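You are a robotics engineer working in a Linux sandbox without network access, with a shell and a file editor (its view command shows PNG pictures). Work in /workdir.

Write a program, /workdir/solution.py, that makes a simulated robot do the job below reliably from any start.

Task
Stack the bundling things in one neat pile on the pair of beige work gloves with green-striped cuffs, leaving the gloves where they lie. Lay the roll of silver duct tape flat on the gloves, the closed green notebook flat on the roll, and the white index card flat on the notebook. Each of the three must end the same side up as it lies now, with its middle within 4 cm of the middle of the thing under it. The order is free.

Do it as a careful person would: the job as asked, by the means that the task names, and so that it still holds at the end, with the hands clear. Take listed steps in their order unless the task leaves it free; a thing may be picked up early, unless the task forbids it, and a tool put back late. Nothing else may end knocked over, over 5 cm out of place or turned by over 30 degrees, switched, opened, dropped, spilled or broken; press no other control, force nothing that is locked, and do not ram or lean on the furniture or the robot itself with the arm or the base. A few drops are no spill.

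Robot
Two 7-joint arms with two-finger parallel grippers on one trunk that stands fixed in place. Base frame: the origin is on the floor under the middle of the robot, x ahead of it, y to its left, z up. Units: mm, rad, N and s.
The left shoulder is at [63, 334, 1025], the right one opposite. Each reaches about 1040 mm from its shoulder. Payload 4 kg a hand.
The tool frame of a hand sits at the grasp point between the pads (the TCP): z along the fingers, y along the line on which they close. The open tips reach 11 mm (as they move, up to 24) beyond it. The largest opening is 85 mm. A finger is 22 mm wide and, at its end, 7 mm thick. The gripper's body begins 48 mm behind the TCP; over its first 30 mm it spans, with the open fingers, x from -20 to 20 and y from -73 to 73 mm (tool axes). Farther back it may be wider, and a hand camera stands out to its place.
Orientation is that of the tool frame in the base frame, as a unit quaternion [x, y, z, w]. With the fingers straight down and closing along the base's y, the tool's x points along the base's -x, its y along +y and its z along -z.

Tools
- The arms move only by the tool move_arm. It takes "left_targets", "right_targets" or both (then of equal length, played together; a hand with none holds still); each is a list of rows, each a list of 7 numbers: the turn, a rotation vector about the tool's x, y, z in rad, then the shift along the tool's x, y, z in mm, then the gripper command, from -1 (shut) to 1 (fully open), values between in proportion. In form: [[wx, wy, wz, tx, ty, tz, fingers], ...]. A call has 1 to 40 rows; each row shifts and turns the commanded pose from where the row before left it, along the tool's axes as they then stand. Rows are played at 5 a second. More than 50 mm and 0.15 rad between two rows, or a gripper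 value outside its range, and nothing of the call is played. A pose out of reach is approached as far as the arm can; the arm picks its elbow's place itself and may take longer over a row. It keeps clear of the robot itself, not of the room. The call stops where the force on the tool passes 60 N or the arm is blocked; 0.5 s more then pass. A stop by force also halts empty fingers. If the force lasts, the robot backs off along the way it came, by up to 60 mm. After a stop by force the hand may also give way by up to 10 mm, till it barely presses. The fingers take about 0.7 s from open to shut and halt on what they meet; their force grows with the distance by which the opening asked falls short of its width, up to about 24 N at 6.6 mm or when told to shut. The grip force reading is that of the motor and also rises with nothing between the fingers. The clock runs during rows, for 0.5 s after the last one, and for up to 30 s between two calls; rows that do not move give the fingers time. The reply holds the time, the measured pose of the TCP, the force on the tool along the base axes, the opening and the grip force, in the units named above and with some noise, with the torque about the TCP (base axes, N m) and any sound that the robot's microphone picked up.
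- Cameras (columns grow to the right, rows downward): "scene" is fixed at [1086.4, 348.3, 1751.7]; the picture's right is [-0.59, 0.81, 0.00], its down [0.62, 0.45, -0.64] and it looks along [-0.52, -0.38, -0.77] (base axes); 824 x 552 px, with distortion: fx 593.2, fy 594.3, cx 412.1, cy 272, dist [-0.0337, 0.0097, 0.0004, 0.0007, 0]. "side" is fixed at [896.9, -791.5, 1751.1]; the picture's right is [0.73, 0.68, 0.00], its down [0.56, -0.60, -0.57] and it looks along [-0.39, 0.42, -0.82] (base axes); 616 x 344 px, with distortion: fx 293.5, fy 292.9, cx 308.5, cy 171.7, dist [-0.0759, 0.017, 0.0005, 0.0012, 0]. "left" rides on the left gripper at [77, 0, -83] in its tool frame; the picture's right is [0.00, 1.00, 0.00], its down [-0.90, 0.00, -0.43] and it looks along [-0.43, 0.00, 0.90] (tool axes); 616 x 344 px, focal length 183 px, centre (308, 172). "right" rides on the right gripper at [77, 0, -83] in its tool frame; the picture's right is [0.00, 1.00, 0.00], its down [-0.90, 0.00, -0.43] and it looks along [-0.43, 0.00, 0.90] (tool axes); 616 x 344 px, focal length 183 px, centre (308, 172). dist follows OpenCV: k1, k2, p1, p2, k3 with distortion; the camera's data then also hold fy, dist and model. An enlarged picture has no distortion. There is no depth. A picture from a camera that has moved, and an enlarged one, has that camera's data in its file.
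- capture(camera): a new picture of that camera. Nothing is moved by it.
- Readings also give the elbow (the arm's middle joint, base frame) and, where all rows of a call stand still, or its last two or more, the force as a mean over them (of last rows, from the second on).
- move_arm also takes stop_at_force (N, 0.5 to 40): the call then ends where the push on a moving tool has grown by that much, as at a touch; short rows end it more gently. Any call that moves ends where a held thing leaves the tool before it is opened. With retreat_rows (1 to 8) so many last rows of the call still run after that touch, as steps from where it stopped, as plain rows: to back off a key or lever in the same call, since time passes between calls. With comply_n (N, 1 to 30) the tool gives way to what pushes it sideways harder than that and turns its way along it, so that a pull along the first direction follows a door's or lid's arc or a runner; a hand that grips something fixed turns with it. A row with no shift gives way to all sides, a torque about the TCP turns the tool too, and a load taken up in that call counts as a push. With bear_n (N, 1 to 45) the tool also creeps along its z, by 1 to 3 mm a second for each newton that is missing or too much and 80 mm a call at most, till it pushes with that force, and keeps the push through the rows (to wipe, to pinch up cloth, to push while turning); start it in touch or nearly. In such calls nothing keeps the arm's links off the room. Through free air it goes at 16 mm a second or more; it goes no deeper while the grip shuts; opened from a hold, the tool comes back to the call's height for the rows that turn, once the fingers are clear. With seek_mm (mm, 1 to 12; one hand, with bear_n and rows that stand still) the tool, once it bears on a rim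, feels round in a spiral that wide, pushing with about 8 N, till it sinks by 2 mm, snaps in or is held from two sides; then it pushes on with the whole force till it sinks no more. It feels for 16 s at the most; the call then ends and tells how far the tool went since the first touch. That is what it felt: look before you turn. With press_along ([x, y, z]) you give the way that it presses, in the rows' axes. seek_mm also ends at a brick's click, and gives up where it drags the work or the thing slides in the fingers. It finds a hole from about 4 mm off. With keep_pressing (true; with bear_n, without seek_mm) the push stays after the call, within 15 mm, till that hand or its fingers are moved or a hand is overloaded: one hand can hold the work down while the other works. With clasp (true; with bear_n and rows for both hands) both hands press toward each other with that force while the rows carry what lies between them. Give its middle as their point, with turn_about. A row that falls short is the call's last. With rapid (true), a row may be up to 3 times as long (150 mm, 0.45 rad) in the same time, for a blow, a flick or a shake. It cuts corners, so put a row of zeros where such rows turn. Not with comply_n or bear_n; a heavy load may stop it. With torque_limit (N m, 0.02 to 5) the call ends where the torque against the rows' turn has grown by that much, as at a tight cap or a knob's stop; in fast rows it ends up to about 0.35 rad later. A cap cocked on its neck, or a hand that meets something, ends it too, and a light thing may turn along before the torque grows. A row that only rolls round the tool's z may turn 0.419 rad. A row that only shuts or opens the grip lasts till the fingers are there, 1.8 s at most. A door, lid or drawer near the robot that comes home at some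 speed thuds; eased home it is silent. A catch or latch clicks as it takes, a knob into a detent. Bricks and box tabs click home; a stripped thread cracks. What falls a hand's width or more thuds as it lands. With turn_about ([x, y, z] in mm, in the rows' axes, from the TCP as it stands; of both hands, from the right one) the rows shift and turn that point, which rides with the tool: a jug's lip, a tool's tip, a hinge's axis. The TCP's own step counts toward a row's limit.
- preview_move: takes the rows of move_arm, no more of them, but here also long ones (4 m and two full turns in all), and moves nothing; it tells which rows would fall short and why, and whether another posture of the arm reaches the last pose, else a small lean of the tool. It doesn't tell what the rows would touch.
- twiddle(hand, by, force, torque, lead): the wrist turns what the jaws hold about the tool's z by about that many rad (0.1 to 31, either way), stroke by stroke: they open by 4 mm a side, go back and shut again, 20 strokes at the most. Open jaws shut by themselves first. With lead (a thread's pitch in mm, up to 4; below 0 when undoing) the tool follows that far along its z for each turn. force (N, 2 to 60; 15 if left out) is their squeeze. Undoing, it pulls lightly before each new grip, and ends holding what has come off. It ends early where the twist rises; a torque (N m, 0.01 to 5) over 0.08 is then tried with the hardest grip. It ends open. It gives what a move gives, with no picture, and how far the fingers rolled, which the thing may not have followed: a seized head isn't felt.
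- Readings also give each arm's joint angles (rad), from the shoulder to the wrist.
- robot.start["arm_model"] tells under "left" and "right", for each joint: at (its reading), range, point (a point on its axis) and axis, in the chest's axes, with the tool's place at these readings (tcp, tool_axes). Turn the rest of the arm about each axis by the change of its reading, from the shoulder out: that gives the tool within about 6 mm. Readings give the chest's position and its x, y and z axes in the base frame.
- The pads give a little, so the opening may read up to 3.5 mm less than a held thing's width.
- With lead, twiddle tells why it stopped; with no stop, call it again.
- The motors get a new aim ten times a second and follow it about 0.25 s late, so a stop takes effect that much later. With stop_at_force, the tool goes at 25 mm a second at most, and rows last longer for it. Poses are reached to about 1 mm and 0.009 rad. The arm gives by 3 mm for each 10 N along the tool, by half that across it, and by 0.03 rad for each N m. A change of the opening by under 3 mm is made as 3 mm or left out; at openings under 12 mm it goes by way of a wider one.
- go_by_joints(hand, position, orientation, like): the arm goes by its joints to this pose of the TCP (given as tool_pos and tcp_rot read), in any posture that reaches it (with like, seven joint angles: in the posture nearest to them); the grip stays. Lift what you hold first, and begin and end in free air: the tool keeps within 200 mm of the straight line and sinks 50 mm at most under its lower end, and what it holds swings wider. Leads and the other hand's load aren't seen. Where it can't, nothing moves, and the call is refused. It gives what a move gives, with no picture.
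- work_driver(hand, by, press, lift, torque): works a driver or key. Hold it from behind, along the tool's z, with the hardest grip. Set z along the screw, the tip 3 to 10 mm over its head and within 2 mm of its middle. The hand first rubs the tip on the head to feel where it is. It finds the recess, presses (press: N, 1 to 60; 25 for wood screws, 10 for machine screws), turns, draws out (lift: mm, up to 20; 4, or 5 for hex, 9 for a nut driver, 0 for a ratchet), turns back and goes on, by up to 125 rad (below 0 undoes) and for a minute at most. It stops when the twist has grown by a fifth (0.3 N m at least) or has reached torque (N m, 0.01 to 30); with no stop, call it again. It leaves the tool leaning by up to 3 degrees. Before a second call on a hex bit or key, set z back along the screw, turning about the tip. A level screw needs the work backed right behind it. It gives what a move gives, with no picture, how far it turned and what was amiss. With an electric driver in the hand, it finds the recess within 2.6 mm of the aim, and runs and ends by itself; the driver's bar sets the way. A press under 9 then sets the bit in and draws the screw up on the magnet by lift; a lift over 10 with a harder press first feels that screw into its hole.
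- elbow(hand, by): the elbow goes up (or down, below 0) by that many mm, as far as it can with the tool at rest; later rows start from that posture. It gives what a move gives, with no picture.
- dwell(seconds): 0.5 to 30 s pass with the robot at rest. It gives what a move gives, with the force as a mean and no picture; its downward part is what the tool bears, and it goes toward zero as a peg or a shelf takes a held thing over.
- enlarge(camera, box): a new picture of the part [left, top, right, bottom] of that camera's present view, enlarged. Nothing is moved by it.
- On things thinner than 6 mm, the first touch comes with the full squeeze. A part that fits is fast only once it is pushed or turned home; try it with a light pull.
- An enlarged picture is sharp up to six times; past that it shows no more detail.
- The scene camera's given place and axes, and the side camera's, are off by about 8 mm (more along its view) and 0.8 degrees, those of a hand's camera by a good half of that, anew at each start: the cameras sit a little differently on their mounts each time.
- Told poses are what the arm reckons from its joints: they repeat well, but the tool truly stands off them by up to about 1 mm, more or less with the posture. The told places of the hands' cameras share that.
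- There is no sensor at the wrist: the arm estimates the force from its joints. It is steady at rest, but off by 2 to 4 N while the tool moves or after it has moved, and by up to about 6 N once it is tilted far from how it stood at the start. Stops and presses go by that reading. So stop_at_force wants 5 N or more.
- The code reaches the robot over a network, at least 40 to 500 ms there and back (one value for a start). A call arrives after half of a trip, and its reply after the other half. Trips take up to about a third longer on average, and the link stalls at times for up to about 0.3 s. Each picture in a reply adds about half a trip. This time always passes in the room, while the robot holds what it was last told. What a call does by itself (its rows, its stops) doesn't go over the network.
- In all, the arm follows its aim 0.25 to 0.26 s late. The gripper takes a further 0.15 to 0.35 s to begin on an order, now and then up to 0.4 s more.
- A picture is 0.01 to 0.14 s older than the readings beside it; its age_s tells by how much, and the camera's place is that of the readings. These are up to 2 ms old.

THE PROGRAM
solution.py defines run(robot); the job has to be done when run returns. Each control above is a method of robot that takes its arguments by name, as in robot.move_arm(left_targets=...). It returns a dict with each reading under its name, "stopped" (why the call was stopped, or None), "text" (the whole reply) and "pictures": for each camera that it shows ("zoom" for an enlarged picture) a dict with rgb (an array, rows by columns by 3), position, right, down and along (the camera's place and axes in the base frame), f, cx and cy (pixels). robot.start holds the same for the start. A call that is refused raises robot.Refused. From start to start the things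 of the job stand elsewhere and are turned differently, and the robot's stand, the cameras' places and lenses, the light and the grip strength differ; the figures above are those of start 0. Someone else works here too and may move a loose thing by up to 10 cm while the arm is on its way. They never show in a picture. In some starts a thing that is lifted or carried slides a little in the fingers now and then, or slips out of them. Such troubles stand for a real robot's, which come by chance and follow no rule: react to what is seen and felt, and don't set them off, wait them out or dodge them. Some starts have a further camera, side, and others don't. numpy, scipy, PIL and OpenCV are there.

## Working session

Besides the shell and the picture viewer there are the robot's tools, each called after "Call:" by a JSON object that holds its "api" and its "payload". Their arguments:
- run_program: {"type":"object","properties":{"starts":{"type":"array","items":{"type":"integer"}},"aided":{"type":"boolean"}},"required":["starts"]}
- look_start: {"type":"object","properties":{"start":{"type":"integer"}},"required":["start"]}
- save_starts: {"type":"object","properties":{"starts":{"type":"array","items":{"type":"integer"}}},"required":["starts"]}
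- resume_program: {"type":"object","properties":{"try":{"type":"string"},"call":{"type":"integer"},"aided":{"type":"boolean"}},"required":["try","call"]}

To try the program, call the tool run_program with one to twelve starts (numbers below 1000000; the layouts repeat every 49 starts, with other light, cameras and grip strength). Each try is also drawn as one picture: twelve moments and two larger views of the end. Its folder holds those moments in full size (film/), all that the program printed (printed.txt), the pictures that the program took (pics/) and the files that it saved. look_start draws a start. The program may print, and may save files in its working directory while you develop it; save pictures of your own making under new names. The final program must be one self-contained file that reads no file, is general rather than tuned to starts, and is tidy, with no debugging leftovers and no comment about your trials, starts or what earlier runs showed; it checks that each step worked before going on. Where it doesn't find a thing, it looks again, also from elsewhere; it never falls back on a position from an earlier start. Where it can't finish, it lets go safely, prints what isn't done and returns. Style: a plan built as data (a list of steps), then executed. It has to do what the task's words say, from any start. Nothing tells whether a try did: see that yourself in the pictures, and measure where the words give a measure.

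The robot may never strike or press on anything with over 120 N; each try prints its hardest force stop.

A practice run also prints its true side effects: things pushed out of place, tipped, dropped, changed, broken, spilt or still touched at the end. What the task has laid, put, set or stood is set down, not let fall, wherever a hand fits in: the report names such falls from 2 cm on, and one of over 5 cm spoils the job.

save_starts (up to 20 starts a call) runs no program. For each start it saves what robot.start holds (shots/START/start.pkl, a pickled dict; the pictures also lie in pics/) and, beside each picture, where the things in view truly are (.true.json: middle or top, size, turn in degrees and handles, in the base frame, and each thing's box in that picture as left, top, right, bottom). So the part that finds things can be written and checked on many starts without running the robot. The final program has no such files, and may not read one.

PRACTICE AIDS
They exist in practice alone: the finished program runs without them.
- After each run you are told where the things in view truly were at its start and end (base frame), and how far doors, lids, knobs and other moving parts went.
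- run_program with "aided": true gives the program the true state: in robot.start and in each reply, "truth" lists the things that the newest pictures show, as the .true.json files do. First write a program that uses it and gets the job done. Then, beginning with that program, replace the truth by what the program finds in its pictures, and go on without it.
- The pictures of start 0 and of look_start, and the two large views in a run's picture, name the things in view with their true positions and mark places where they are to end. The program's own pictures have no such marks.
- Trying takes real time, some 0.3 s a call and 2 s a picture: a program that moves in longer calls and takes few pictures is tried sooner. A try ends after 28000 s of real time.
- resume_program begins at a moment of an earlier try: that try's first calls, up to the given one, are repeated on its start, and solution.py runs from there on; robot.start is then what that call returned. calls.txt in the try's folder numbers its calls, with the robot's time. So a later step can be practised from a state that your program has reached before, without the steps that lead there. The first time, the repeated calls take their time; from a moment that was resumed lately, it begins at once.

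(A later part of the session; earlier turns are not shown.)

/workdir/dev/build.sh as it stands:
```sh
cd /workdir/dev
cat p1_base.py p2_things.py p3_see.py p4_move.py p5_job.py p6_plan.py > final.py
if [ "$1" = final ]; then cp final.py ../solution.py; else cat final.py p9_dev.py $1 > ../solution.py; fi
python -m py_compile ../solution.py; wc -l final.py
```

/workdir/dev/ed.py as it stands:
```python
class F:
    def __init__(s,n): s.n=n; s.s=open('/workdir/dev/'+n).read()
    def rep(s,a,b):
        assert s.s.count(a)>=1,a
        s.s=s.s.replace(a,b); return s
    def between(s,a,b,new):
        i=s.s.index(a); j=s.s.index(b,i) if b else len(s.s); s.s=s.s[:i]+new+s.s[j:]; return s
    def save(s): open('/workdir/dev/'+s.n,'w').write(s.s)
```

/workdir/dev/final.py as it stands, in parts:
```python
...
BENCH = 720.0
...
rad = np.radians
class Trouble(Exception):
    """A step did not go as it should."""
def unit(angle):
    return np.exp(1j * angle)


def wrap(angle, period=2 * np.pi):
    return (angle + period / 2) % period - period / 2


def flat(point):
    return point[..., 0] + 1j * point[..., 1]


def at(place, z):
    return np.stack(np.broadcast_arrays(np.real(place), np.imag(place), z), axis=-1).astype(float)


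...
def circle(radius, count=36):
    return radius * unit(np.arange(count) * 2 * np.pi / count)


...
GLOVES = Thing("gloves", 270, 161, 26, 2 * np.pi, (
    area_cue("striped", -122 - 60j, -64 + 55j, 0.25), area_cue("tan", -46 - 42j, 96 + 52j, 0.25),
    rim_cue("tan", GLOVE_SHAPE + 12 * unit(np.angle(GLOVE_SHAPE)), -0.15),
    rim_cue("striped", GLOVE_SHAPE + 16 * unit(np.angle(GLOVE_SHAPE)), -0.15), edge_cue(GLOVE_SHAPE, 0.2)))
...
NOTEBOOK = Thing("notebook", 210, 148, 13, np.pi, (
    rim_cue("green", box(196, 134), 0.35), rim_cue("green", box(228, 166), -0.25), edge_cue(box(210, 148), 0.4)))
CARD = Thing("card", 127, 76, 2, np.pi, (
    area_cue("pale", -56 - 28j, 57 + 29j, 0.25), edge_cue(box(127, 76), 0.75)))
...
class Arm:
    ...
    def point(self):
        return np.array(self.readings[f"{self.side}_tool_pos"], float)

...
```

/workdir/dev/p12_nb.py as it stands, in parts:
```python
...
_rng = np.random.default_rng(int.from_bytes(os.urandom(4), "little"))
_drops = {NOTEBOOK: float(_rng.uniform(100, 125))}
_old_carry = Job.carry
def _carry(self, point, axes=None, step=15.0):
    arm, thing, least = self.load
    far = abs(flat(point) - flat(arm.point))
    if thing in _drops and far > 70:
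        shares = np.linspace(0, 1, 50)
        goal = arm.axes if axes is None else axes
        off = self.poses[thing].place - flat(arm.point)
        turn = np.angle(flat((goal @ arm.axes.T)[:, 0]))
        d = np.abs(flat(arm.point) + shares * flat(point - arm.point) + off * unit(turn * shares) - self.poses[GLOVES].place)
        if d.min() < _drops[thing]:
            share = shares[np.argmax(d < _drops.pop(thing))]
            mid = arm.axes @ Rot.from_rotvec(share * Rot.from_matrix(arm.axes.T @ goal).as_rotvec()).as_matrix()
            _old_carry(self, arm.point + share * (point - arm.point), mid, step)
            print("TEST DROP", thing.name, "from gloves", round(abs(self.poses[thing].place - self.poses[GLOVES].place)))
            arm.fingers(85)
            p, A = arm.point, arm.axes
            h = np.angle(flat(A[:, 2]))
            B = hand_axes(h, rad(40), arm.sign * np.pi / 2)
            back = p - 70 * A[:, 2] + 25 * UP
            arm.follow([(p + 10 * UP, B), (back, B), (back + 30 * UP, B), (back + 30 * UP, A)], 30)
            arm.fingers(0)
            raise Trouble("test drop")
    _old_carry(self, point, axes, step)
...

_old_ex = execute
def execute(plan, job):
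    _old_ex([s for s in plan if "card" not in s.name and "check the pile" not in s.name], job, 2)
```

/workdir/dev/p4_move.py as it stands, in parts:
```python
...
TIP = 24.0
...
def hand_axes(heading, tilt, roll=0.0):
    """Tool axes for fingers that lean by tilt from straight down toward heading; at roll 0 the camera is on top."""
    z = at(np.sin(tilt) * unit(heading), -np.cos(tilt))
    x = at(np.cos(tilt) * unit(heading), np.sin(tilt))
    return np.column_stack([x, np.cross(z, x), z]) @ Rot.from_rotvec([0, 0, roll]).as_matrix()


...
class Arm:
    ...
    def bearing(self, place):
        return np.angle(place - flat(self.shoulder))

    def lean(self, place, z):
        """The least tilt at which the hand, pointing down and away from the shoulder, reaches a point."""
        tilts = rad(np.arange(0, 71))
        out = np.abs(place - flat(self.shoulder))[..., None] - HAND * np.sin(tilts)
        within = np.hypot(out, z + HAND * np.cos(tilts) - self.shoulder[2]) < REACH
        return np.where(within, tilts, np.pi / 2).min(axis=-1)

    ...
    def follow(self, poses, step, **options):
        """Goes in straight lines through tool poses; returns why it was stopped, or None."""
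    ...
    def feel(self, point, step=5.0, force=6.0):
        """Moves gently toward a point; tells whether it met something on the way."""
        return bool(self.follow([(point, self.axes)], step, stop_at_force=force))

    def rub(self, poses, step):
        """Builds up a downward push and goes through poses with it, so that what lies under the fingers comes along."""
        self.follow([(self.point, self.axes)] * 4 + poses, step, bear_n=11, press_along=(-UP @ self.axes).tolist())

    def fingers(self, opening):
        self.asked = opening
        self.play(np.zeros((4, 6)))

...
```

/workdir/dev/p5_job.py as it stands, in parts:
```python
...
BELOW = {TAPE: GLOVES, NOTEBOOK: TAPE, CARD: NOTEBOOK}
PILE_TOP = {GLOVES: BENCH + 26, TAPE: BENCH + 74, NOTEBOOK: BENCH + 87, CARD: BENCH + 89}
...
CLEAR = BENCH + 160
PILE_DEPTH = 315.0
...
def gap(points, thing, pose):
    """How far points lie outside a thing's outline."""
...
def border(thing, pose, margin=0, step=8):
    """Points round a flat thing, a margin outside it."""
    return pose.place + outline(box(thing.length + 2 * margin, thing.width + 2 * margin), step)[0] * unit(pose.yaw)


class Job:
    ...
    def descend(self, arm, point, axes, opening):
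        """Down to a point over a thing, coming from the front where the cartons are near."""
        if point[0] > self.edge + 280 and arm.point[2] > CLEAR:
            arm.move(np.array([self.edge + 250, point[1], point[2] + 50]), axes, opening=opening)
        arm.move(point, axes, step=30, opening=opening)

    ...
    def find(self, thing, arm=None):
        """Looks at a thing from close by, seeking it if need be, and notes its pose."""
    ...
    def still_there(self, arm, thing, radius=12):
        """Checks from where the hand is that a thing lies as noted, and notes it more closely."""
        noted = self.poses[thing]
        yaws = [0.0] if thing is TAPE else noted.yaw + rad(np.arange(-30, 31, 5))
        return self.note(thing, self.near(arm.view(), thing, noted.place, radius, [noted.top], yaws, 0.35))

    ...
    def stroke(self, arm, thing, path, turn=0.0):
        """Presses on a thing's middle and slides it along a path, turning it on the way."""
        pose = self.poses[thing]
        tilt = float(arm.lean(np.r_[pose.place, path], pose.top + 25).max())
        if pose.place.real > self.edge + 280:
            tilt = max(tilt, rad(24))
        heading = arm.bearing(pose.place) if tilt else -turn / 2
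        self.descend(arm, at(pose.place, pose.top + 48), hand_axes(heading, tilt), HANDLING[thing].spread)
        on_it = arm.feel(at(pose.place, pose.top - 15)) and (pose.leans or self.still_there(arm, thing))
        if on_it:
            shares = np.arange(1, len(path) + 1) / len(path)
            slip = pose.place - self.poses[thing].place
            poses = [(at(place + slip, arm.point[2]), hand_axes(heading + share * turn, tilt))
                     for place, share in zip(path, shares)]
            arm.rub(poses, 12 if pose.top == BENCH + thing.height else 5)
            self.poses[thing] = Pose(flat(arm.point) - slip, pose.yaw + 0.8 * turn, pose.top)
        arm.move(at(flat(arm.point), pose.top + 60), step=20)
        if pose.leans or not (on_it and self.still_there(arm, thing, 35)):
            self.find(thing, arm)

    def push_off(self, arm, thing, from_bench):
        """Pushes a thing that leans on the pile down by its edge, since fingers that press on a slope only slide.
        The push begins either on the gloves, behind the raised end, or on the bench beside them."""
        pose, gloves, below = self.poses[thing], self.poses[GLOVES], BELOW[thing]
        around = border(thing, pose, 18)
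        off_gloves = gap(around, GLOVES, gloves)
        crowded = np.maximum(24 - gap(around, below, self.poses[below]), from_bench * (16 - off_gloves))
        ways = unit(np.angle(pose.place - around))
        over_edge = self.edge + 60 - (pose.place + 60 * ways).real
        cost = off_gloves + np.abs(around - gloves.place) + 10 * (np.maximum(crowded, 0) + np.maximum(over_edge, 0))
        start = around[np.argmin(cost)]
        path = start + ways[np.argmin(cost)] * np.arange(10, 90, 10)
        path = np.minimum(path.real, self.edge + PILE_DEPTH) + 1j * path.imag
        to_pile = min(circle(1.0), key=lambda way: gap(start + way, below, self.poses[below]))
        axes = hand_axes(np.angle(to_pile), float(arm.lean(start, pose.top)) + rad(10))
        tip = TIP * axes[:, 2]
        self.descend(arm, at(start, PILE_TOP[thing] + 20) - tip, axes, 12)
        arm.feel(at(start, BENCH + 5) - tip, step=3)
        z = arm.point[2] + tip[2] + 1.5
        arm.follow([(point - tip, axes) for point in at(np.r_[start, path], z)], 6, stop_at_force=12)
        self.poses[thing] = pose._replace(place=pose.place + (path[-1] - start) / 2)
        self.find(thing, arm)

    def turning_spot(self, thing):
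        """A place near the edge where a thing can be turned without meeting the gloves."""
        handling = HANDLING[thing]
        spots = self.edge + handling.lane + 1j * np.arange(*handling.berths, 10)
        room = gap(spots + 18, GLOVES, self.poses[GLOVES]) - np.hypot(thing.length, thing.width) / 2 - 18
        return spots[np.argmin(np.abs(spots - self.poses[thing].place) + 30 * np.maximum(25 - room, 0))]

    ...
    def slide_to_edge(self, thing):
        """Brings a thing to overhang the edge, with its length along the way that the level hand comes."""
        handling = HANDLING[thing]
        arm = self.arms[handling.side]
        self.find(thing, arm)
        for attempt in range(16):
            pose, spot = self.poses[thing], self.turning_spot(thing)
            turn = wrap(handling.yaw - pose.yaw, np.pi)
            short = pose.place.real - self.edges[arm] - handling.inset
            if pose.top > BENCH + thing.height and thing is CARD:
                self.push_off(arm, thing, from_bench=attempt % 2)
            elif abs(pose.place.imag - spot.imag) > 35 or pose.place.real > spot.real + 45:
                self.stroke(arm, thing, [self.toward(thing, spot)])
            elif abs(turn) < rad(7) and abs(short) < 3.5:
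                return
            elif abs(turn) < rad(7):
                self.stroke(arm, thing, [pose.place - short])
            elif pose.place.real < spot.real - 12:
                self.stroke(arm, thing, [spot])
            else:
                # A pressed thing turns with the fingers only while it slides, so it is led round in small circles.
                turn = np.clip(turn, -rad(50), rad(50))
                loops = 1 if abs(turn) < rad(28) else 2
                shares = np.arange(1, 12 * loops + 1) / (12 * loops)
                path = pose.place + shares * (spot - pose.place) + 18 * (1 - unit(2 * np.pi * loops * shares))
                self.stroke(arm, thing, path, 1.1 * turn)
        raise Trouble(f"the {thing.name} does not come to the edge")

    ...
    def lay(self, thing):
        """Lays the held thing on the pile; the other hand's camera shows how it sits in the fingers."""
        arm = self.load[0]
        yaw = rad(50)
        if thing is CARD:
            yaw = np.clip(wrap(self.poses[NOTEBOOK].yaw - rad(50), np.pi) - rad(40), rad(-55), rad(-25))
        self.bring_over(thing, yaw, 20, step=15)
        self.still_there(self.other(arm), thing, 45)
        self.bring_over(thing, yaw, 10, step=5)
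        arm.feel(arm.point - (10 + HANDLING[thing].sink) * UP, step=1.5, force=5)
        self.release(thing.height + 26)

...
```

```bash
cd /workdir/dev; cp p5_job.py p5_job.pushoff.bak; python - <<'E'
from ed import F
f=F('p5_job.py')
f.between("    def push_off(self, arm, thing, from_bench):","    def turning_spot(",'''    def draw_off(self, arm, thing):
        """Draws a thing that leans on the pile down onto the bench. It is pressed at its low end, because the
        gloves hold on to what is pressed onto them."""
        pose, gloves = self.poses[thing], self.poses[GLOVES]
        spots = border(thing, pose, -20)
        start = spots[np.argmax(gap(spots, GLOVES, gloves) - 3 * np.maximum(self.edge + 20 - spots.real, 0))]
        goal = start + 80 * unit(np.angle(start - gloves.place))
        goal = complex(np.clip(goal.real, self.edge + 45, self.edge + PILE_DEPTH), goal.imag)
        axes = hand_axes(arm.bearing(start), float(arm.lean(np.array([start, goal]), pose.top + 48).max()))
        tip = TIP * axes[:, 2]
        self.descend(arm, at(start, PILE_TOP[thing] + 20) - tip, axes, 12)
        if arm.feel(at(start, BENCH - 5) - tip):
            arm.rub([(arm.point + at(goal - start, 0), axes)], 6)
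            self.poses[thing] = pose._replace(place=pose.place + goal - start)
        self.find(thing, arm)

''')
f.rep("for attempt in range(16):\n            pose, spot","for _ in range(16):\n            pose, spot")
f.rep("if pose.top > BENCH + thing.height and thing is CARD:\n                self.push_off(arm, thing, from_bench=attempt % 2)","if pose.top > BENCH + thing.height:\n                self.draw_off(arm, thing)")
f.rep("on_it = arm.feel(at(pose.place, pose.top - 15)) and (pose.leans or self.still_there(arm, thing))","on_it = arm.feel(at(pose.place, pose.top - 5)) and self.still_there(arm, thing)")
f.rep("if pose.leans or not (on_it and self.still_there(arm, thing, 35)):","if not (on_it and self.still_there(arm, thing, 35)):")
f.rep("arm.rub(poses, 12 if pose.top == BENCH + thing.height else 5)","arm.rub(poses, 12)")
f.save()
s=open('p12_nb.py').read()
s=s[:s.index("\n_old_ex")]
s=s.replace("_drops = {NOTEBOOK: float(_rng.uniform(100, 125))}","_drops = {NOTEBOOK: float(_rng.uniform(100, 135)), CARD: float(_rng.uniform(100, 125))}")
s=s.replace("            p, A = arm.point","            if thing is CARD:\n                arm.fingers(60); arm.follow([(arm.point - 45 * arm.axes[:, 2], arm.axes)], 45); arm.fingers(0)\n                raise Trouble('test drop')\n            p, A = arm.point")
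open('p12_nb.py','w').write(s+"\n_old_ex = execute\ndef execute(plan, job):\n    _old_ex(plan, job, 3)\n")
E
sh build.sh p12_nb.py
```

```text
1057 final.py
```

Call:
{"api": "run_program", "payload": {"starts": [14,27,23,39], "aided": true}}

```text
start 14: the program ran to its end; ended at 1206 s after 499 calls; force stops 0; side effects: none; picture: runs/028_start14/film.png
truly, at the start (base frame, mm): duct tape middle [920.0, -154.0, 744.0], turned -55.0 degrees; work gloves middle [729.0, -71.0, 733.0], turned -90.0 degrees; notebook middle [786.0, -486.0, 726.0], turned -6.0 degrees; bundle card middle [775.0, 371.0, 721.0], turned -158.0 degrees
truly, at the end (base frame, mm): duct tape middle [725.0, -64.0, 770.0], turned -46.0 degrees; work gloves middle [729.0, -71.0, 733.0], turned -90.0 degrees; notebook middle [718.0, -219.0, 764.0], turned -12.0 degrees; bundle card middle [565.0, 319.0, 721.0], turned 158.0 degrees
truly, parts that move: red carton top front flap turns from 90 (shut) to 0 (open) degrees: -52.1 at the start, -52.1 to -52.1 on the way, -52.1 at the end; green-marked carton top front flap turns from 90 (shut) to 0 (open) degrees: -1 at the start, -1 to -1 on the way, -1 at the end; red carton tape length turns from 0 (shut) to 165 (open) degrees: -0.1 at the start, -0.1 to -0.1 on the way, -0.1 at the end; small carton top front flap turns from 90 (shut) to 0 (open) degrees: 48 at the start, 48 to 48 on the way, 48 at the end; plain carton top front flap turns from 90 (shut) to 0 (open) degrees: 2 at the start, 2 to 2 on the way, 2 at the end; foil-lined carton top front flap turns from 90 (shut) to 0 (open) degrees: -35 at the start, -35 to -35 on the way, -35 at the end; red carton top right flap turns from 90 (shut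) to 0 (open) degrees: 50.2 at the start, 50.2 to 50.2 on the way, 50.2 at the end; red carton bottom front flap turns from 90 (shut) to 0 (open) degrees: 89.9 at the start, 89.9 to 89.9 on the way, 89.9 at the end
TEST DROP notebook from gloves 109
Trouble in 'lay the notebook on the tape': test drop
Trouble in 'slide the notebook over the edge': the notebook does not come to the edge
Trouble in 'slide the notebook over the edge': the notebook does not come to the edge
Trouble in 'slide the notebook over the edge': the notebook does not come to the edge
Not done: slide the notebook over the edge; look at the tape; pick up the notebook; lay the notebook on the tape; centre the notebook; find the card; slide the card over the edge; look at the notebook; pick up the card; lay the card on the notebook; centre the card; bring the hands clear and check the pile

start 27: the program ran to its end; ended at 1443 s after 551 calls; force stops 0; side effects: none; picture: runs/028_start27/film.png
truly, at the start (base frame, mm): duct tape middle [935.0, -69.0, 744.0], turned 172.0 degrees; work gloves middle [801.0, 98.0, 733.0], turned -6.0 degrees; notebook middle [645.0, -296.0, 726.0], turned -140.0 degrees; bundle card middle [829.0, 526.0, 721.0], turned -137.0 degrees
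truly, at the end (base frame, mm): duct tape middle [801.0, 100.0, 770.0], turned -174.0 degrees; work gloves middle [801.0, 98.0, 733.0], turned -6.0 degrees; notebook middle [794.0, -34.0, 768.0], turned -7.0 degrees; bundle card middle [566.0, 505.0, 721.0], turned 159.0 degrees
truly, parts that move: red carton top front flap turns from 90 (shut) to 0 (open) degrees: -52.1 at the start, -52.1 to -52.1 on the way, -52.1 at the end; green-marked carton top front flap turns from 90 (shut) to 0 (open) degrees: -1 at the start, -1 to -1 on the way, -1 at the end; foil-lined carton top front flap turns from 90 (shut) to 0 (open) degrees: -35 at the start, -35 to -35 on the way, -35 at the end; red carton tape length turns from 0 (shut) to 165 (open) degrees: -0.1 at the start, -0.1 to -0.1 on the way, -0.1 at the end; small carton top front flap turns from 90 (shut) to 0 (open) degrees: 48 at the start, 48 to 48 on the way, 48 at the end; plain carton top front flap turns from 90 (shut) to 0 (open) degrees: 2 at the start, 2 to 2 on the way, 2 at the end; red carton top right flap turns from 90 (shut) to 0 (open) degrees: 50.2 at the start, 50.2 to 50.2 on the way, 50.2 at the end; red carton top left flap turns from 90 (shut) to 0 (open) degrees: 27 at the start, 27 to 27 on the way, 27 at the end
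TEST DROP notebook from gloves 104
Trouble in 'lay the notebook on the tape': test drop
Trouble in 'slide the notebook over the edge': the notebook does not come to the edge
Trouble in 'slide the notebook over the edge': the notebook does not come to the edge
Trouble in 'slide the notebook over the edge': the notebook does not come to the edge
Not done: slide the notebook over the edge; look at the tape; pick up the notebook; lay the notebook on the tape; centre the notebook; find the card; slide the card over the edge; look at the notebook; pick up the card; lay the card on the notebook; centre the card; bring the hands clear and check the pile

start 23: the program ran to its end; ended at 1160 s after 463 calls; force stops 0; side effects: notebook was let fall 3 cm into its place; picture: runs/028_start23/film.png
truly, at the start (base frame, mm): duct tape middle [793.0, -450.0, 744.0], turned 174.0 degrees; work gloves middle [772.0, 12.0, 733.0], turned -48.0 degrees; notebook middle [567.0, -569.0, 726.0], turned -137.0 degrees; bundle card middle [632.0, 254.0, 721.0], turned 146.0 degrees; ball of twine middle [890.0, -580.0, 755.0], turned -90.0 degrees; marker pen middle [810.0, -740.0, 729.0], turned -102.0 degrees
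truly, at the end (base frame, mm): duct tape middle [789.0, 16.0, 770.0], turned -146.0 degrees; work gloves middle [772.0, 12.0, 733.0], turned -48.0 degrees; notebook middle [747.0, -126.0, 767.0], turned -41.0 degrees; bundle card middle [515.0, 319.0, 721.0], turned 157.0 degrees
truly, parts that move: red carton top front flap turns from 90 (shut) to 0 (open) degrees: -52.1 at the start, -52.1 to -52.1 on the way, -52.1 at the end; green-marked carton top front flap turns from 90 (shut) to 0 (open) degrees: -1 at the start, -1 to -1 on the way, -1 at the end; foil-lined carton top front flap turns from 90 (shut) to 0 (open) degrees: -35 at the start, -35 to -35 on the way, -35 at the end; red carton top right flap turns from 90 (shut) to 0 (open) degrees: 50.2 at the start, 50.2 to 50.2 on the way, 50.2 at the end; green-marked carton tape length turns from 0 (shut) to 165 (open) degrees: -90.2 at the start, -90.2 to -90.2 on the way, -90.2 at the end; red carton tape length turns from 0 (shut) to 165 (open) degrees: -0.1 at the start, -0.1 to -0.1 on the way, -0.1 at the end; red carton top left flap turns from 90 (shut) to 0 (open) degrees: 27 at the start, 27 to 27 on the way, 27 at the end; small carton top front flap turns from 90 (shut) to 0 (open) degrees: 48 at the start, 48 to 48 on the way, 48 at the end
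TEST DROP notebook from gloves 120
Trouble in 'lay the notebook on the tape': test drop
Trouble in 'slide the notebook over the edge': the notebook does not come to the edge
Trouble in 'slide the notebook over the edge': the notebook does not come to the edge
Trouble in 'slide the notebook over the edge': the notebook does not come to the edge
Not done: slide the notebook over the edge; look at the tape; pick up the notebook; lay the notebook on the tape; centre the notebook; find the card; slide the card over the edge; look at the notebook; pick up the card; lay the card on the notebook; centre the card; bring the hands clear and check the pile

start 39: the program ran to its end; ended at 636 s after 292 calls; force stops 0; side effects: none; picture: runs/028_start39/film.png
truly, at the start (base frame, mm): duct tape middle [720.0, -274.0, 744.0], turned -153.0 degrees; work gloves middle [625.0, 19.0, 733.0], turned 109.0 degrees; notebook middle [564.0, -414.0, 726.0], turned 73.0 degrees; bundle card middle [785.0, 504.0, 721.0], turned -7.0 degrees
truly, at the end (base frame, mm): duct tape middle [616.0, 21.0, 770.0], turned -126.0 degrees; work gloves middle [625.0, 19.0, 733.0], turned 109.0 degrees; notebook middle [619.0, 19.0, 801.0], turned 140.0 degrees; bundle card middle [612.0, 26.0, 808.0], turned -40.0 degrees
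truly, parts that move: red carton top front flap turns from 90 (shut) to 0 (open) degrees: -52.1 at the start, -52.1 to -52.1 on the way, -52.1 at the end; green-marked carton top front flap turns from 90 (shut) to 0 (open) degrees: -1 at the start, -1 to -1 on the way, -1 at the end; foil-lined carton top front flap turns from 90 (shut) to 0 (open) degrees: -35 at the start, -35 to -35 on the way, -35 at the end; green-marked carton tape length turns from 0 (shut) to 165 (open) degrees: -90.2 at the start, -90.2 to -90.2 on the way, -90.2 at the end; red carton bottom front flap turns from 90 (shut) to 0 (open) degrees: 89.9 at the start, 89.9 to 89.9 on the way, 89.9 at the end; red carton top right flap turns from 90 (shut) to 0 (open) degrees: 50.2 at the start, 50.2 to 50.2 on the way, 50.2 at the end; red carton top left flap turns from 90 (shut) to 0 (open) degrees: 27 at the start, 27 to 27 on the way, 27 at the end; small carton top front flap turns from 90 (shut) to 0 (open) degrees: 48 at the start, 48 to 48 on the way, 48 at the end
TEST DROP notebook from gloves 127
Trouble in 'lay the notebook on the tape': test drop
TEST DROP card from gloves 109
Trouble in 'lay the card on the notebook': test drop
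Done: the tape, the notebook and the card lie on the gloves.
```

```bash
cd /workdir/runs; for d in 028_start14 028_start23; do echo $d; grep -E -A45 "RECOVER test drop" $d/log.txt | grep -E "^SEE|rub|feel" | sed -e 's/ elb=.*q=\[[^]]*\]//' | cut -c1-130 | head -11; done; echo 39;  grep -E "draw_off" 028_start39/log.txt | grep -E "^SEE|rub|feel" | sed -e 's/ elb=.*q=\[[^]]*\]//' | cut -c1-130 | head -24
```

```text
028_start14
SEE#186 notebook find (675,-201) 46d top=774 fit=0.81 e=(-1,-0,0) z=720-818 t=24 LEAN 
SEE#188 notebook find<slide_to_edge (674,-201) 46d top=774 fit=0.80 e=(-2,-1,0) z=720-818 t=24 LEAN 
#190 331s r feel<draw_off<slide_to_edge p=[ 651.8 -297.1  768.1] z=[  -0.4   -0.4 -100. ] F=[ 0.2  1.3 -0.2] o=12.0 STOP stopped i
#191 336s r rub<draw_off<slide_to_edge p=[ 631.8 -370.2  744.2] z=[   1.2    1.  -100. ] F=[ 2.8  1.9 11.2] o=12.4 
SEE#194 notebook find<draw_off<slide_to (676,-200) 46d top=773 fit=0.83 e=(-2,0,0) z=720-818 t=24 LEAN 
#196 348s r feel<draw_off<slide_to_edge p=[ 652.5 -296.3  767.9] z=[  -0.     0.4 -100. ] F=[-0.7  0.1 -0.7] o=12.0 STOP stopped i
#197 353s r rub<draw_off<slide_to_edge p=[ 632.8 -369.5  744.3] z=[   0.8    0.4 -100. ] F=[ 3.9  3.2 10.3] o=11.6 
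SEE#200 notebook find<draw_off<slide_to (677,-200) 47d top=772 fit=0.81 e=(-2,0,0) z=720-817 t=24 LEAN 
#202 365s r feel<draw_off<slide_to_edge p=[ 655.8 -297.1  768.3] z=[  -0.6   -0.2 -100. ] F=[ 0.  -0.3  0. ] o=11.6 STOP stopped i
#203 370s r rub<draw_off<slide_to_edge p=[ 637.5 -367.9  744.2] z=[   1.    1. -100.] F=[ 1.7  6.9 11.3] o=12.4 
SEE#207 notebook find<draw_off<slide_to (677,-201) 48d top=772 fit=0.82 e=(-3,-0,0) z=720-817 t=24 LEAN 
028_start23
SEE#142 notebook find (724,-132) 47d top=775 fit=0.78 e=(-2,-1,0) z=720-814 t=23 LEAN 
SEE#144 notebook find<slide_to_edge (723,-132) 47d top=775 fit=0.81 e=(-4,-2,0) z=720-814 t=23 LEAN 
#146 306s r feel<draw_off<slide_to_edge p=[ 629.4 -160.9  767.5] z=[   0.3   -0.4 -100. ] F=[ 1.2 -0.4  1.5] o=11.5 STOP stopped i
#147 310s r rub<draw_off<slide_to_edge p=[ 581.4 -215.5  744.5] z=[   1.6    1.3 -100. ] F=[6.  4.3 9.8] o=11.5 
SEE#150 notebook find<draw_off<slide_to (724,-132) 47d top=774 fit=0.85 e=(-3,-2,0) z=720-814 t=23 LEAN 
#152 323s r feel<draw_off<slide_to_edge p=[ 630.1 -162.1  767.2] z=[  -0.2    0.2 -100. ] F=[-0.2 -1.3  1.7] o=12.2 STOP stopped i
#153 328s r rub<draw_off<slide_to_edge p=[ 583.4 -217.3  744.6] z=[   1.9    0.5 -100. ] F=[ 5.7  5.9 11.3] o=12.2 
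SEE#157 notebook find<draw_off<slide_to (724,-132) 47d top=774 fit=0.87 e=(-3,-2,0) z=720-814 t=23 LEAN 
#159 342s r feel<draw_off<slide_to_edge p=[ 629.6 -160.5  767.9] z=[  -0.3    0.6 -100. ] F=[-1.4 -0.7  0.5] o=11.9 STOP stopped i
#160 346s r rub<draw_off<slide_to_edge p=[ 581.2 -216.2  744.6] z=[   1.8    0.5 -100. ] F=[ 4.9  3.  10.9] o=11.9 
SEE#163 notebook find<draw_off<slide_to (724,-132) 47d top=774 fit=0.87 e=(-2,-1,0) z=720-814 t=23 LEAN 
39
#157 327s r feel<draw_off<slide_to_edge p=[ 714.8 -225.1  764.5] z=[   0.4   -0.2 -100. ] F=[-0.1 -0.6  1.7] o=11.9 STOP stopped i
#158 331s r rub<draw_off<slide_to_edge p=[ 747.8 -298.7  757.9] z=[   0.6   -0.2 -100. ] F=[-1.9  1.2 10.6] o=11.9 
SEE#161 notebook find<draw_off<slide_to (664,-248) 7d top=733 fit=0.91 e=(0,-1,0) z=720-733 t=0  
```

```bash
cd /workdir/dev; python - <<'E'
from ed import F
f=F('p5_job.py')
f.between("    def draw_off(self, arm, thing):","        goal = complex(np.clip",'''    def draw_off(self, arm, thing, by_middle):
        """Draws a thing that leans on the pile down onto the bench. Off the tape it comes best when pressed in its
        middle; off the gloves, which hold on to what is pressed onto them, when pressed at its low end."""
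        pose, gloves = self.poses[thing], self.poses[GLOVES]
        spots = border(thing, pose, -20)
        low_end = spots[np.argmax(gap(spots, GLOVES, gloves) - 3 * np.maximum(self.edge + 20 - spots.real, 0))]
        start = pose.place if by_middle else low_end
        goal = start + 110 * unit(np.angle(start - gloves.place))
''')
f.rep("for _ in range(16):\n            pose, spot","for attempt in range(16):\n            pose, spot")
f.rep("self.draw_off(arm, thing)\n","self.draw_off(arm, thing, by_middle=attempt % 2)\n")
f.rep("arm.rub([(arm.point + at(goal - start, 0), axes)], 6)","arm.rub([(arm.point + at(goal - start, 0), axes)], 5)")
f.save()
E
sed -i 's/_old_ex(plan, job, 3)/_old_ex(plan, job, 2)/' p12_nb.py; sh build.sh p12_nb.py
```

```text
1058 final.py
```

Call:
{"api": "run_program", "payload": {"starts": [14,27,23], "aided": true}}

```text
start 14: the program ran to its end; ended at 807 s after 355 calls; force stops 0; side effects: none; picture: runs/029_start14/film.png
truly, at the start (base frame, mm): duct tape middle [920.0, -154.0, 744.0], turned -55.0 degrees; work gloves middle [729.0, -71.0, 733.0], turned -90.0 degrees; notebook middle [786.0, -486.0, 726.0], turned -6.0 degrees; bundle card middle [775.0, 371.0, 721.0], turned -158.0 degrees
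truly, at the end (base frame, mm): duct tape middle [724.0, -67.0, 770.0], turned -47.0 degrees; work gloves middle [728.0, -71.0, 733.0], turned -91.0 degrees; notebook middle [722.0, -65.0, 801.0], turned -40.0 degrees; bundle card middle [655.0, 94.0, 740.0], turned 134.0 degrees
truly, parts that move: red carton top front flap turns from 90 (shut) to 0 (open) degrees: -52.1 at the start, -52.1 to -52.1 on the way, -52.1 at the end; green-marked carton top front flap turns from 90 (shut) to 0 (open) degrees: -1 at the start, -1 to -1 on the way, -1 at the end; red carton tape length turns from 0 (shut) to 165 (open) degrees: -0.1 at the start, -0.1 to -0.1 on the way, -0.1 at the end; small carton top front flap turns from 90 (shut) to 0 (open) degrees: 48 at the start, 48 to 48 on the way, 48 at the end; plain carton top front flap turns from 90 (shut) to 0 (open) degrees: 2 at the start, 2 to 2 on the way, 2 at the end; foil-lined carton top front flap turns from 90 (shut) to 0 (open) degrees: -35 at the start, -35 to -35 on the way, -35 at the end; red carton top right flap turns from 90 (shut) to 0 (open) degrees: 50.2 at the start, 50.2 to 50.2 on the way, 50.2 at the end; red carton bottom front flap turns from 90 (shut) to 0 (open) degrees: 89.9 at the start, 89.9 to 89.9 on the way, 89.9 at the end
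TEST DROP notebook from gloves 127
Trouble in 'lay the notebook on the tape': test drop
TEST DROP card from gloves 117
Trouble in 'lay the card on the notebook': test drop
Trouble in 'slide the card over the edge': the card does not come to the edge
Not done: slide the card over the edge; look at the notebook; pick up the card; lay the card on the notebook; centre the card; bring the hands clear and check the pile

start 27: the program ran to its end; ended at 1001 s after 415 calls; force stops 0; side effects: none; picture: runs/029_start27/film.png
truly, at the start (base frame, mm): duct tape middle [935.0, -69.0, 744.0], turned 172.0 degrees; work gloves middle [801.0, 98.0, 733.0], turned -6.0 degrees; notebook middle [645.0, -296.0, 726.0], turned -140.0 degrees; bundle card middle [829.0, 526.0, 721.0], turned -137.0 degrees
truly, at the end (base frame, mm): duct tape middle [800.0, 92.0, 770.0], turned -178.0 degrees; work gloves middle [801.0, 98.0, 733.0], turned -6.0 degrees; notebook middle [799.0, 95.0, 801.0], turned -40.0 degrees; bundle card middle [800.0, 100.0, 808.0], turned 140.0 degrees
truly, parts that move: red carton top front flap turns from 90 (shut) to 0 (open) degrees: -52.1 at the start, -52.1 to -52.1 on the way, -52.1 at the end; green-marked carton top front flap turns from 90 (shut) to 0 (open) degrees: -1 at the start, -1 to -1 on the way, -1 at the end; foil-lined carton top front flap turns from 90 (shut) to 0 (open) degrees: -35 at the start, -35 to -35 on the way, -35 at the end; red carton tape length turns from 0 (shut) to 165 (open) degrees: -0.1 at the start, -0.1 to -0.1 on the way, -0.1 at the end; small carton top front flap turns from 90 (shut) to 0 (open) degrees: 48 at the start, 48 to 48 on the way, 48 at the end;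 plain carton top front flap turns from 90 (shut) to 0 (open) degrees: 2 at the start, 2 to 2 on the way, 2 at the end; red carton top right flap turns from 90 (shut) to 0 (open) degrees: 50.2 at the start, 50.2 to 50.2 on the way, 50.2 at the end; red carton bottom front flap turns from 90 (shut) to 0 (open) degrees: 89.9 at the start, 89.9 to 89.9 on the way, 89.9 at the end
TEST DROP notebook from gloves 125
Trouble in 'lay the notebook on the tape': test drop
TEST DROP card from gloves 105
Trouble in 'lay the card on the notebook': test drop
Done: the tape, the notebook and the card lie on the gloves.

start 23: the program ran to its end; ended at 549 s after 244 calls; force stops 0; side effects: none; picture: runs/029_start23/film.png
truly, at the start (base frame, mm): duct tape middle [793.0, -450.0, 744.0], turned 174.0 degrees; work gloves middle [772.0, 12.0, 733.0], turned -48.0 degrees; notebook middle [567.0, -569.0, 726.0], turned -137.0 degrees; bundle card middle [632.0, 254.0, 721.0], turned 146.0 degrees; ball of twine middle [890.0, -580.0, 755.0], turned -90.0 degrees; marker pen middle [810.0, -740.0, 729.0], turned -102.0 degrees
truly, at the end (base frame, mm): duct tape middle [780.0, 10.0, 770.0], turned -147.0 degrees; work gloves middle [772.0, 12.0, 733.0], turned -48.0 degrees; notebook middle [783.0, 12.0, 801.0], turned -42.0 degrees; bundle card middle [674.0, 139.0, 739.0], turned 140.0 degrees
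truly, parts that move: red carton top front flap turns from 90 (shut) to 0 (open) degrees: -52.1 at the start, -52.1 to -52.1 on the way, -52.1 at the end; green-marked carton top front flap turns from 90 (shut) to 0 (open) degrees: -1 at the start, -1 to -1 on the way, -1 at the end; foil-lined carton top front flap turns from 90 (shut) to 0 (open) degrees: -35 at the start, -35 to -35 on the way, -35 at the end; red carton top right flap turns from 90 (shut) to 0 (open) degrees: 50.2 at the start, 50.2 to 50.2 on the way, 50.2 at the end; green-marked carton tape length turns from 0 (shut) to 165 (open) degrees: -90.2 at the start, -90.2 to -90.2 on the way, -90.2 at the end; red carton tape length turns from 0 (shut) to 165 (open) degrees: -0.1 at the start, -0.1 to -0.1 on the way, -0.1 at the end; red carton top left flap turns from 90 (shut) to 0 (open) degrees: 27 at the start, 27 to 27 on the way, 27 at the end; small carton top front flap turns from 90 (shut) to 0 (open) degrees: 48 at the start, 48 to 48 on the way, 48 at the end
Trouble in 'lay the tape on the gloves': the right hand did not get there: stopped in row 17 (right hand): the held thing left the tool; the commanded pose is now the measured one
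TEST DROP notebook from gloves 124
Trouble in 'lay the notebook on the tape': test drop
TEST DROP card from gloves 119
Trouble in 'lay the card on the notebook': test drop
Not done: lay the card on the notebook; centre the card; bring the hands clear and check the pile
```

```bash
cd /workdir/runs; for d in 029_start14 029_start27 029_start23; do echo $d; grep -E "draw_off" $d/log.txt | grep -E "^SEE" | cut -c1-130 | awk 'NR<9 || NR%5==0'; done; grep -E "rub<draw_off|feel<draw" 029_start14/log.txt | tail -4 | cut -c1-130
```

```text
029_start14
SEE#175 notebook find<draw_off<slide_to (700,-351) 34d top=733 fit=0.93 e=(-2,-0,0) z=720-733 t=0  
SEE#264 card find<draw_off<slide_to (659,62) -46d top=748 fit=0.84 e=(-2,1,1) z=746-749 t=0  
SEE#270 card find<draw_off<slide_to (651,81) -47d top=749 fit=0.93 e=(-1,2,-2) z=718-769 t=19 LEAN 
SEE#276 card find<draw_off<slide_to (650,83) -47d top=749 fit=0.96 e=(-3,4,-2) z=718-768 t=19 LEAN 
SEE#282 card find<draw_off<slide_to (650,85) -48d top=749 fit=0.96 e=(-2,4,-2) z=718-767 t=19 LEAN 
SEE#288 card find<draw_off<slide_to (650,86) -48d top=749 fit=0.96 e=(-3,4,-2) z=718-767 t=19 LEAN 
SEE#294 card find<draw_off<slide_to (650,87) -48d top=749 fit=0.96 e=(-3,3,-2) z=718-766 t=18 LEAN 
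SEE#300 card find<draw_off<slide_to (650,88) -48d top=749 fit=0.96 e=(-3,4,-2) z=718-766 t=18 LEAN 
SEE#312 card find<draw_off<slide_to (650,89) -46d top=746 fit=0.93 e=(-3,3,-0) z=718-765 t=18 LEAN 
SEE#342 card find<draw_off<slide_to (650,96) -49d top=749 fit=0.93 e=(-4,4,-2) z=718-762 t=17 LEAN 
029_start27
SEE#198 notebook find<draw_off<slide_to (739,-48) 47d top=772 fit=0.82 e=(-1,-2,0) z=720-812 t=22 LEAN 
SEE#204 notebook find<draw_off<slide_to (733,-74) 54d top=759 fit=0.69 e=(1,-1,0) z=720-762 t=6  
SEE#211 notebook find<draw_off<slide_to (734,-75) 55d top=759 fit=0.73 e=(1,-2,1) z=720-762 t=6  
SEE#217 notebook find<draw_off<slide_to (733,-75) 56d top=759 fit=0.74 e=(1,-2,1) z=720-762 t=6  
SEE#224 notebook find<draw_off<slide_to (734,-75) 57d top=759 fit=0.73 e=(1,-2,1) z=720-762 t=6  
SEE#230 notebook find<draw_off<slide_to (731,-75) 57d top=759 fit=0.74 e=(0,-2,0) z=720-762 t=6  
SEE#237 notebook find<draw_off<slide_to (733,-75) 58d top=759 fit=0.73 e=(2,-2,-0) z=720-762 t=6  
SEE#243 notebook find<draw_off<slide_to (733,-79) 61d top=759 fit=0.75 e=(1,-2,0) z=720-761 t=6  
SEE#337 card find<draw_off<slide_to (721,250) -50d top=722 fit=0.95 e=(-1,-1,0) z=720-722 t=0  
029_start23
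SEE#157 notebook find<draw_off<slide_to (725,-128) 47d top=774 fit=0.86 e=(-3,-1,-1) z=720-814 t=23 LEAN 
SEE#163 notebook find<draw_off<slide_to (707,-185) 53d top=733 fit=0.89 e=(-1,0,-1) z=720-733 t=0  
#344 774s l feel<draw_off<slide_to_edge p=[630.9 139.5 754. ] z=[  -0.4    0.3 -100. ] F=[-2.4  0.   1.8] o=12.4 elb=1247 q=[ 0.2 
#345 780s l rub<draw_off<slide_to_edge p=[589.9 237.  744.5] z=[   0.8   -0.3 -100. ] F=[ 2.7 -5.1 11.2] o=12.4 elb=1283 q=[ 0.   
#350 793s l feel<draw_off<slide_to_edge p=[650.6  97.  768.1] z=[   0.   -0. -100.] F=[-0.4 -1.5  3. ] o=12.0 elb=1230 q=[ 0.3  1.
#351 799s l rub<draw_off<slide_to_edge p=[610.6 192.7 744.1] z=[   1.   -1. -100.] F=[ 3.7 -6.2 10.1] o=12.4 elb=1266 q=[ 0.1  1. 
```

```bash
cd /workdir/dev; cp p5_job.py p5_job.drawoff.bak; python - <<'E'
from ed import F
f=F('p5_job.py')
f.between("    def draw_off(self, arm, thing, by_middle):","    def turning_spot(",'''    def push_off(self, arm, thing, from_bench):
        """Pushes a thing that leans on the pile down by its edge, since fingers that press on it there only slide.
        The push begins either on the gloves, behind the raised end, or on the bench beside them."""
        pose, gloves, below = self.poses[thing], self.poses[GLOVES], BELOW[thing]
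        around = border(thing, pose, 16 + thing.height)
        ways, off_gloves = unit(np.angle(pose.place - around)), gap(around, GLOVES, gloves)
        crowded = np.maximum(24 - gap(around, below, self.poses[below]), from_bench * (16 - off_gloves))
        over_edge = self.edge + 60 - (pose.place + 60 * ways).real
        cost = off_gloves + np.abs(around - gloves.place) + 10 * (np.maximum(crowded, 0) + np.maximum(over_edge, 0))
        start = around[np.argmin(cost)]
        path = start + ways[np.argmin(cost)] * np.arange(0, 90 + 2 * thing.height, 10)
        path = np.minimum(path.real, self.edge + PILE_DEPTH) + 1j * path.imag
        to_pile = min(circle(1.0), key=lambda way: gap(start + way, below, self.poses[below]))
        slant = rad(10) * to_pile + arm.lean(path - 55 * to_pile, CLEAR).max() * unit(arm.bearing(start))
        axes = hand_axes(np.angle(slant), abs(slant), wrap(np.angle(slant / to_pile)))
        tip = TIP * axes[:, 2]
        self.descend(arm, at(start, PILE_TOP[thing] + 20) - tip, axes, 12)
        arm.feel(at(start, BENCH + 5) - tip, step=3)
        arm.follow([(point - tip, axes) for point in at(path, arm.point[2] + tip[2] + 1.5)], 6, stop_at_force=12)
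        self.poses[thing] = pose._replace(place=pose.place + (path[-1] - start) / 2)
        self.find(thing, arm)

''')
f.rep("self.draw_off(arm, thing, by_middle=attempt % 2)\n","self.push_off(arm, thing, from_bench=thing is NOTEBOOK or attempt % 2)\n")
f.rep("wrap(np.angle(slant / to_pile))","np.angle(slant / to_pile)")
f.save()
E
sed -i 's/_old_ex(plan, job, 2)/_old_ex(plan, job, 3)/' p12_nb.py; sh build.sh p12_nb.py; python - <<'E'
import sys; sys.path.insert(0,'/workdir/dev')
from final import *
A=hand_axes(0.3,0.2,0.3-1.2); print(np.angle(flat(A[:,0])))
E
```

```text
1063 final.py
1.2097810848397677
```

Call:
{"api": "run_program", "payload": {"starts": [14,27,23], "aided": true}}

```text
start 14: the program ran to its end; ended at 764 s after 417 calls; force stops 0; side effects: none; picture: runs/030_start14/film.png
truly, at the start (base frame, mm): duct tape middle [920.0, -154.0, 744.0], turned -55.0 degrees; work gloves middle [729.0, -71.0, 733.0], turned -90.0 degrees; notebook middle [786.0, -486.0, 726.0], turned -6.0 degrees; bundle card middle [775.0, 371.0, 721.0], turned -158.0 degrees
truly, at the end (base frame, mm): duct tape middle [723.0, -65.0, 770.0], turned -46.0 degrees; work gloves middle [728.0, -71.0, 733.0], turned -90.0 degrees; notebook middle [721.0, -63.0, 801.0], turned -39.0 degrees; bundle card middle [716.0, -53.0, 808.0], turned 142.0 degrees
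truly, parts that move: red carton top front flap turns from 90 (shut) to 0 (open) degrees: -52.1 at the start, -52.1 to -52.1 on the way, -52.1 at the end; green-marked carton top front flap turns from 90 (shut) to 0 (open) degrees: -1 at the start, -1 to -1 on the way, -1 at the end; red carton tape length turns from 0 (shut) to 165 (open) degrees: -0.1 at the start, -0.1 to -0.1 on the way, -0.1 at the end; small carton top front flap turns from 90 (shut) to 0 (open) degrees: 48 at the start, 48 to 48 on the way, 48 at the end; plain carton top front flap turns from 90 (shut) to 0 (open) degrees: 2 at the start, 2 to 2 on the way, 2 at the end; foil-lined carton top front flap turns from 90 (shut) to 0 (open) degrees: -35 at the start, -35 to -35 on the way, -35 at the end; red carton top right flap turns from 90 (shut) to 0 (open) degrees: 50.2 at the start, 50.2 to 50.2 on the way, 50.2 at the end; red carton bottom front flap turns from 90 (shut) to 0 (open) degrees: 89.9 at the start, 89.9 to 89.9 on the way, 89.9 at the end
TEST DROP notebook from gloves 129
Trouble in 'lay the notebook on the tape': test drop
Trouble in 'slide the notebook over the edge': the notebook does not come to the edge
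TEST DROP card from gloves 108
Trouble in 'lay the card on the notebook': test drop
Done: the tape, the notebook and the card lie on the gloves.

start 27: the program ran to its end; ended at 891 s after 408 calls; force stops 0; side effects: none; picture: runs/030_start27/film.png
truly, at the start (base frame, mm): duct tape middle [935.0, -69.0, 744.0], turned 172.0 degrees; work gloves middle [801.0, 98.0, 733.0], turned -6.0 degrees; notebook middle [645.0, -296.0, 726.0], turned -140.0 degrees; bundle card middle [829.0, 526.0, 721.0], turned -137.0 degrees
truly, at the end (base frame, mm): duct tape middle [802.0, 98.0, 770.0], turned -174.0 degrees; work gloves middle [802.0, 98.0, 733.0], turned -5.0 degrees; notebook middle [800.0, 100.0, 801.0], turned -40.0 degrees; bundle card middle [802.0, 105.0, 808.0], turned 140.0 degrees
truly, parts that move: red carton top front flap turns from 90 (shut) to 0 (open) degrees: -52.1 at the start, -52.1 to -52.1 on the way, -52.1 at the end; green-marked carton top front flap turns from 90 (shut) to 0 (open) degrees: -1 at the start, -1 to -1 on the way, -1 at the end; foil-lined carton top front flap turns from 90 (shut) to 0 (open) degrees: -35 at the start, -35 to -35 on the way, -35 at the end; red carton tape length turns from 0 (shut) to 165 (open) degrees: -0.1 at the start, -0.1 to -0.1 on the way, -0.1 at the end; small carton top front flap turns from 90 (shut) to 0 (open) degrees: 48 at the start, 48 to 48 on the way, 48 at the end; plain carton top front flap turns from 90 (shut) to 0 (open) degrees: 2 at the start, 2 to 2 on the way, 2 at the end; red carton top right flap turns from 90 (shut) to 0 (open) degrees: 50.2 at the start, 50.2 to 50.2 on the way, 50.2 at the end; red carton bottom front flap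 turns from 90 (shut) to 0 (open) degrees: 89.9 at the start, 89.9 to 89.9 on the way, 89.9 at the end
TEST DROP notebook from gloves 103
Trouble in 'lay the notebook on the tape': test drop
TEST DROP card from gloves 108
Trouble in 'lay the card on the notebook': test drop
Done: the tape, the notebook and the card lie on the gloves.

start 23: the program ran to its end; ended at 748 s after 350 calls; force stops 0; side effects: none; picture: runs/030_start23/film.png
truly, at the start (base frame, mm): duct tape middle [793.0, -450.0, 744.0], turned 174.0 degrees; work gloves middle [772.0, 12.0, 733.0], turned -48.0 degrees; notebook middle [567.0, -569.0, 726.0], turned -137.0 degrees; bundle card middle [632.0, 254.0, 721.0], turned 146.0 degrees; ball of twine middle [890.0, -580.0, 755.0], turned -90.0 degrees; marker pen middle [810.0, -740.0, 729.0], turned -102.0 degrees
truly, at the end (base frame, mm): duct tape middle [780.0, 9.0, 770.0], turned -150.0 degrees; work gloves middle [772.0, 12.0, 733.0], turned -48.0 degrees; notebook middle [778.0, 11.0, 801.0], turned -40.0 degrees; bundle card middle [779.0, 14.0, 808.0], turned 141.0 degrees
truly, parts that move: red carton top front flap turns from 90 (shut) to 0 (open) degrees: -52.1 at the start, -52.1 to -52.1 on the way, -52.1 at the end; green-marked carton top front flap turns from 90 (shut) to 0 (open) degrees: -1 at the start, -1 to -1 on the way, -1 at the end; foil-lined carton top front flap turns from 90 (shut) to 0 (open) degrees: -35 at the start, -35 to -35 on the way, -35 at the end; red carton top right flap turns from 90 (shut) to 0 (open) degrees: 50.2 at the start, 50.2 to 50.2 on the way, 50.2 at the end; green-marked carton tape length turns from 0 (shut) to 165 (open) degrees: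 -90.2 at the start, -90.2 to -90.2 on the way, -90.2 at the end; red carton tape length turns from 0 (shut) to 165 (open) degrees: -0.1 at the start, -0.1 to -0.1 on the way, -0.1 at the end; red carton top left flap turns from 90 (shut) to 0 (open) degrees: 27 at the start, 27 to 27 on the way, 27 at the end; small carton top front flap turns from 90 (shut) to 0 (open) degrees: 48 at the start, 48 to 48 on the way, 48 at the end
TEST DROP notebook from gloves 100
Trouble in 'lay the notebook on the tape': test drop
TEST DROP card from gloves 101
Trouble in 'lay the card on the notebook': test drop
Done: the tape, the notebook and the card lie on the gloves.
```

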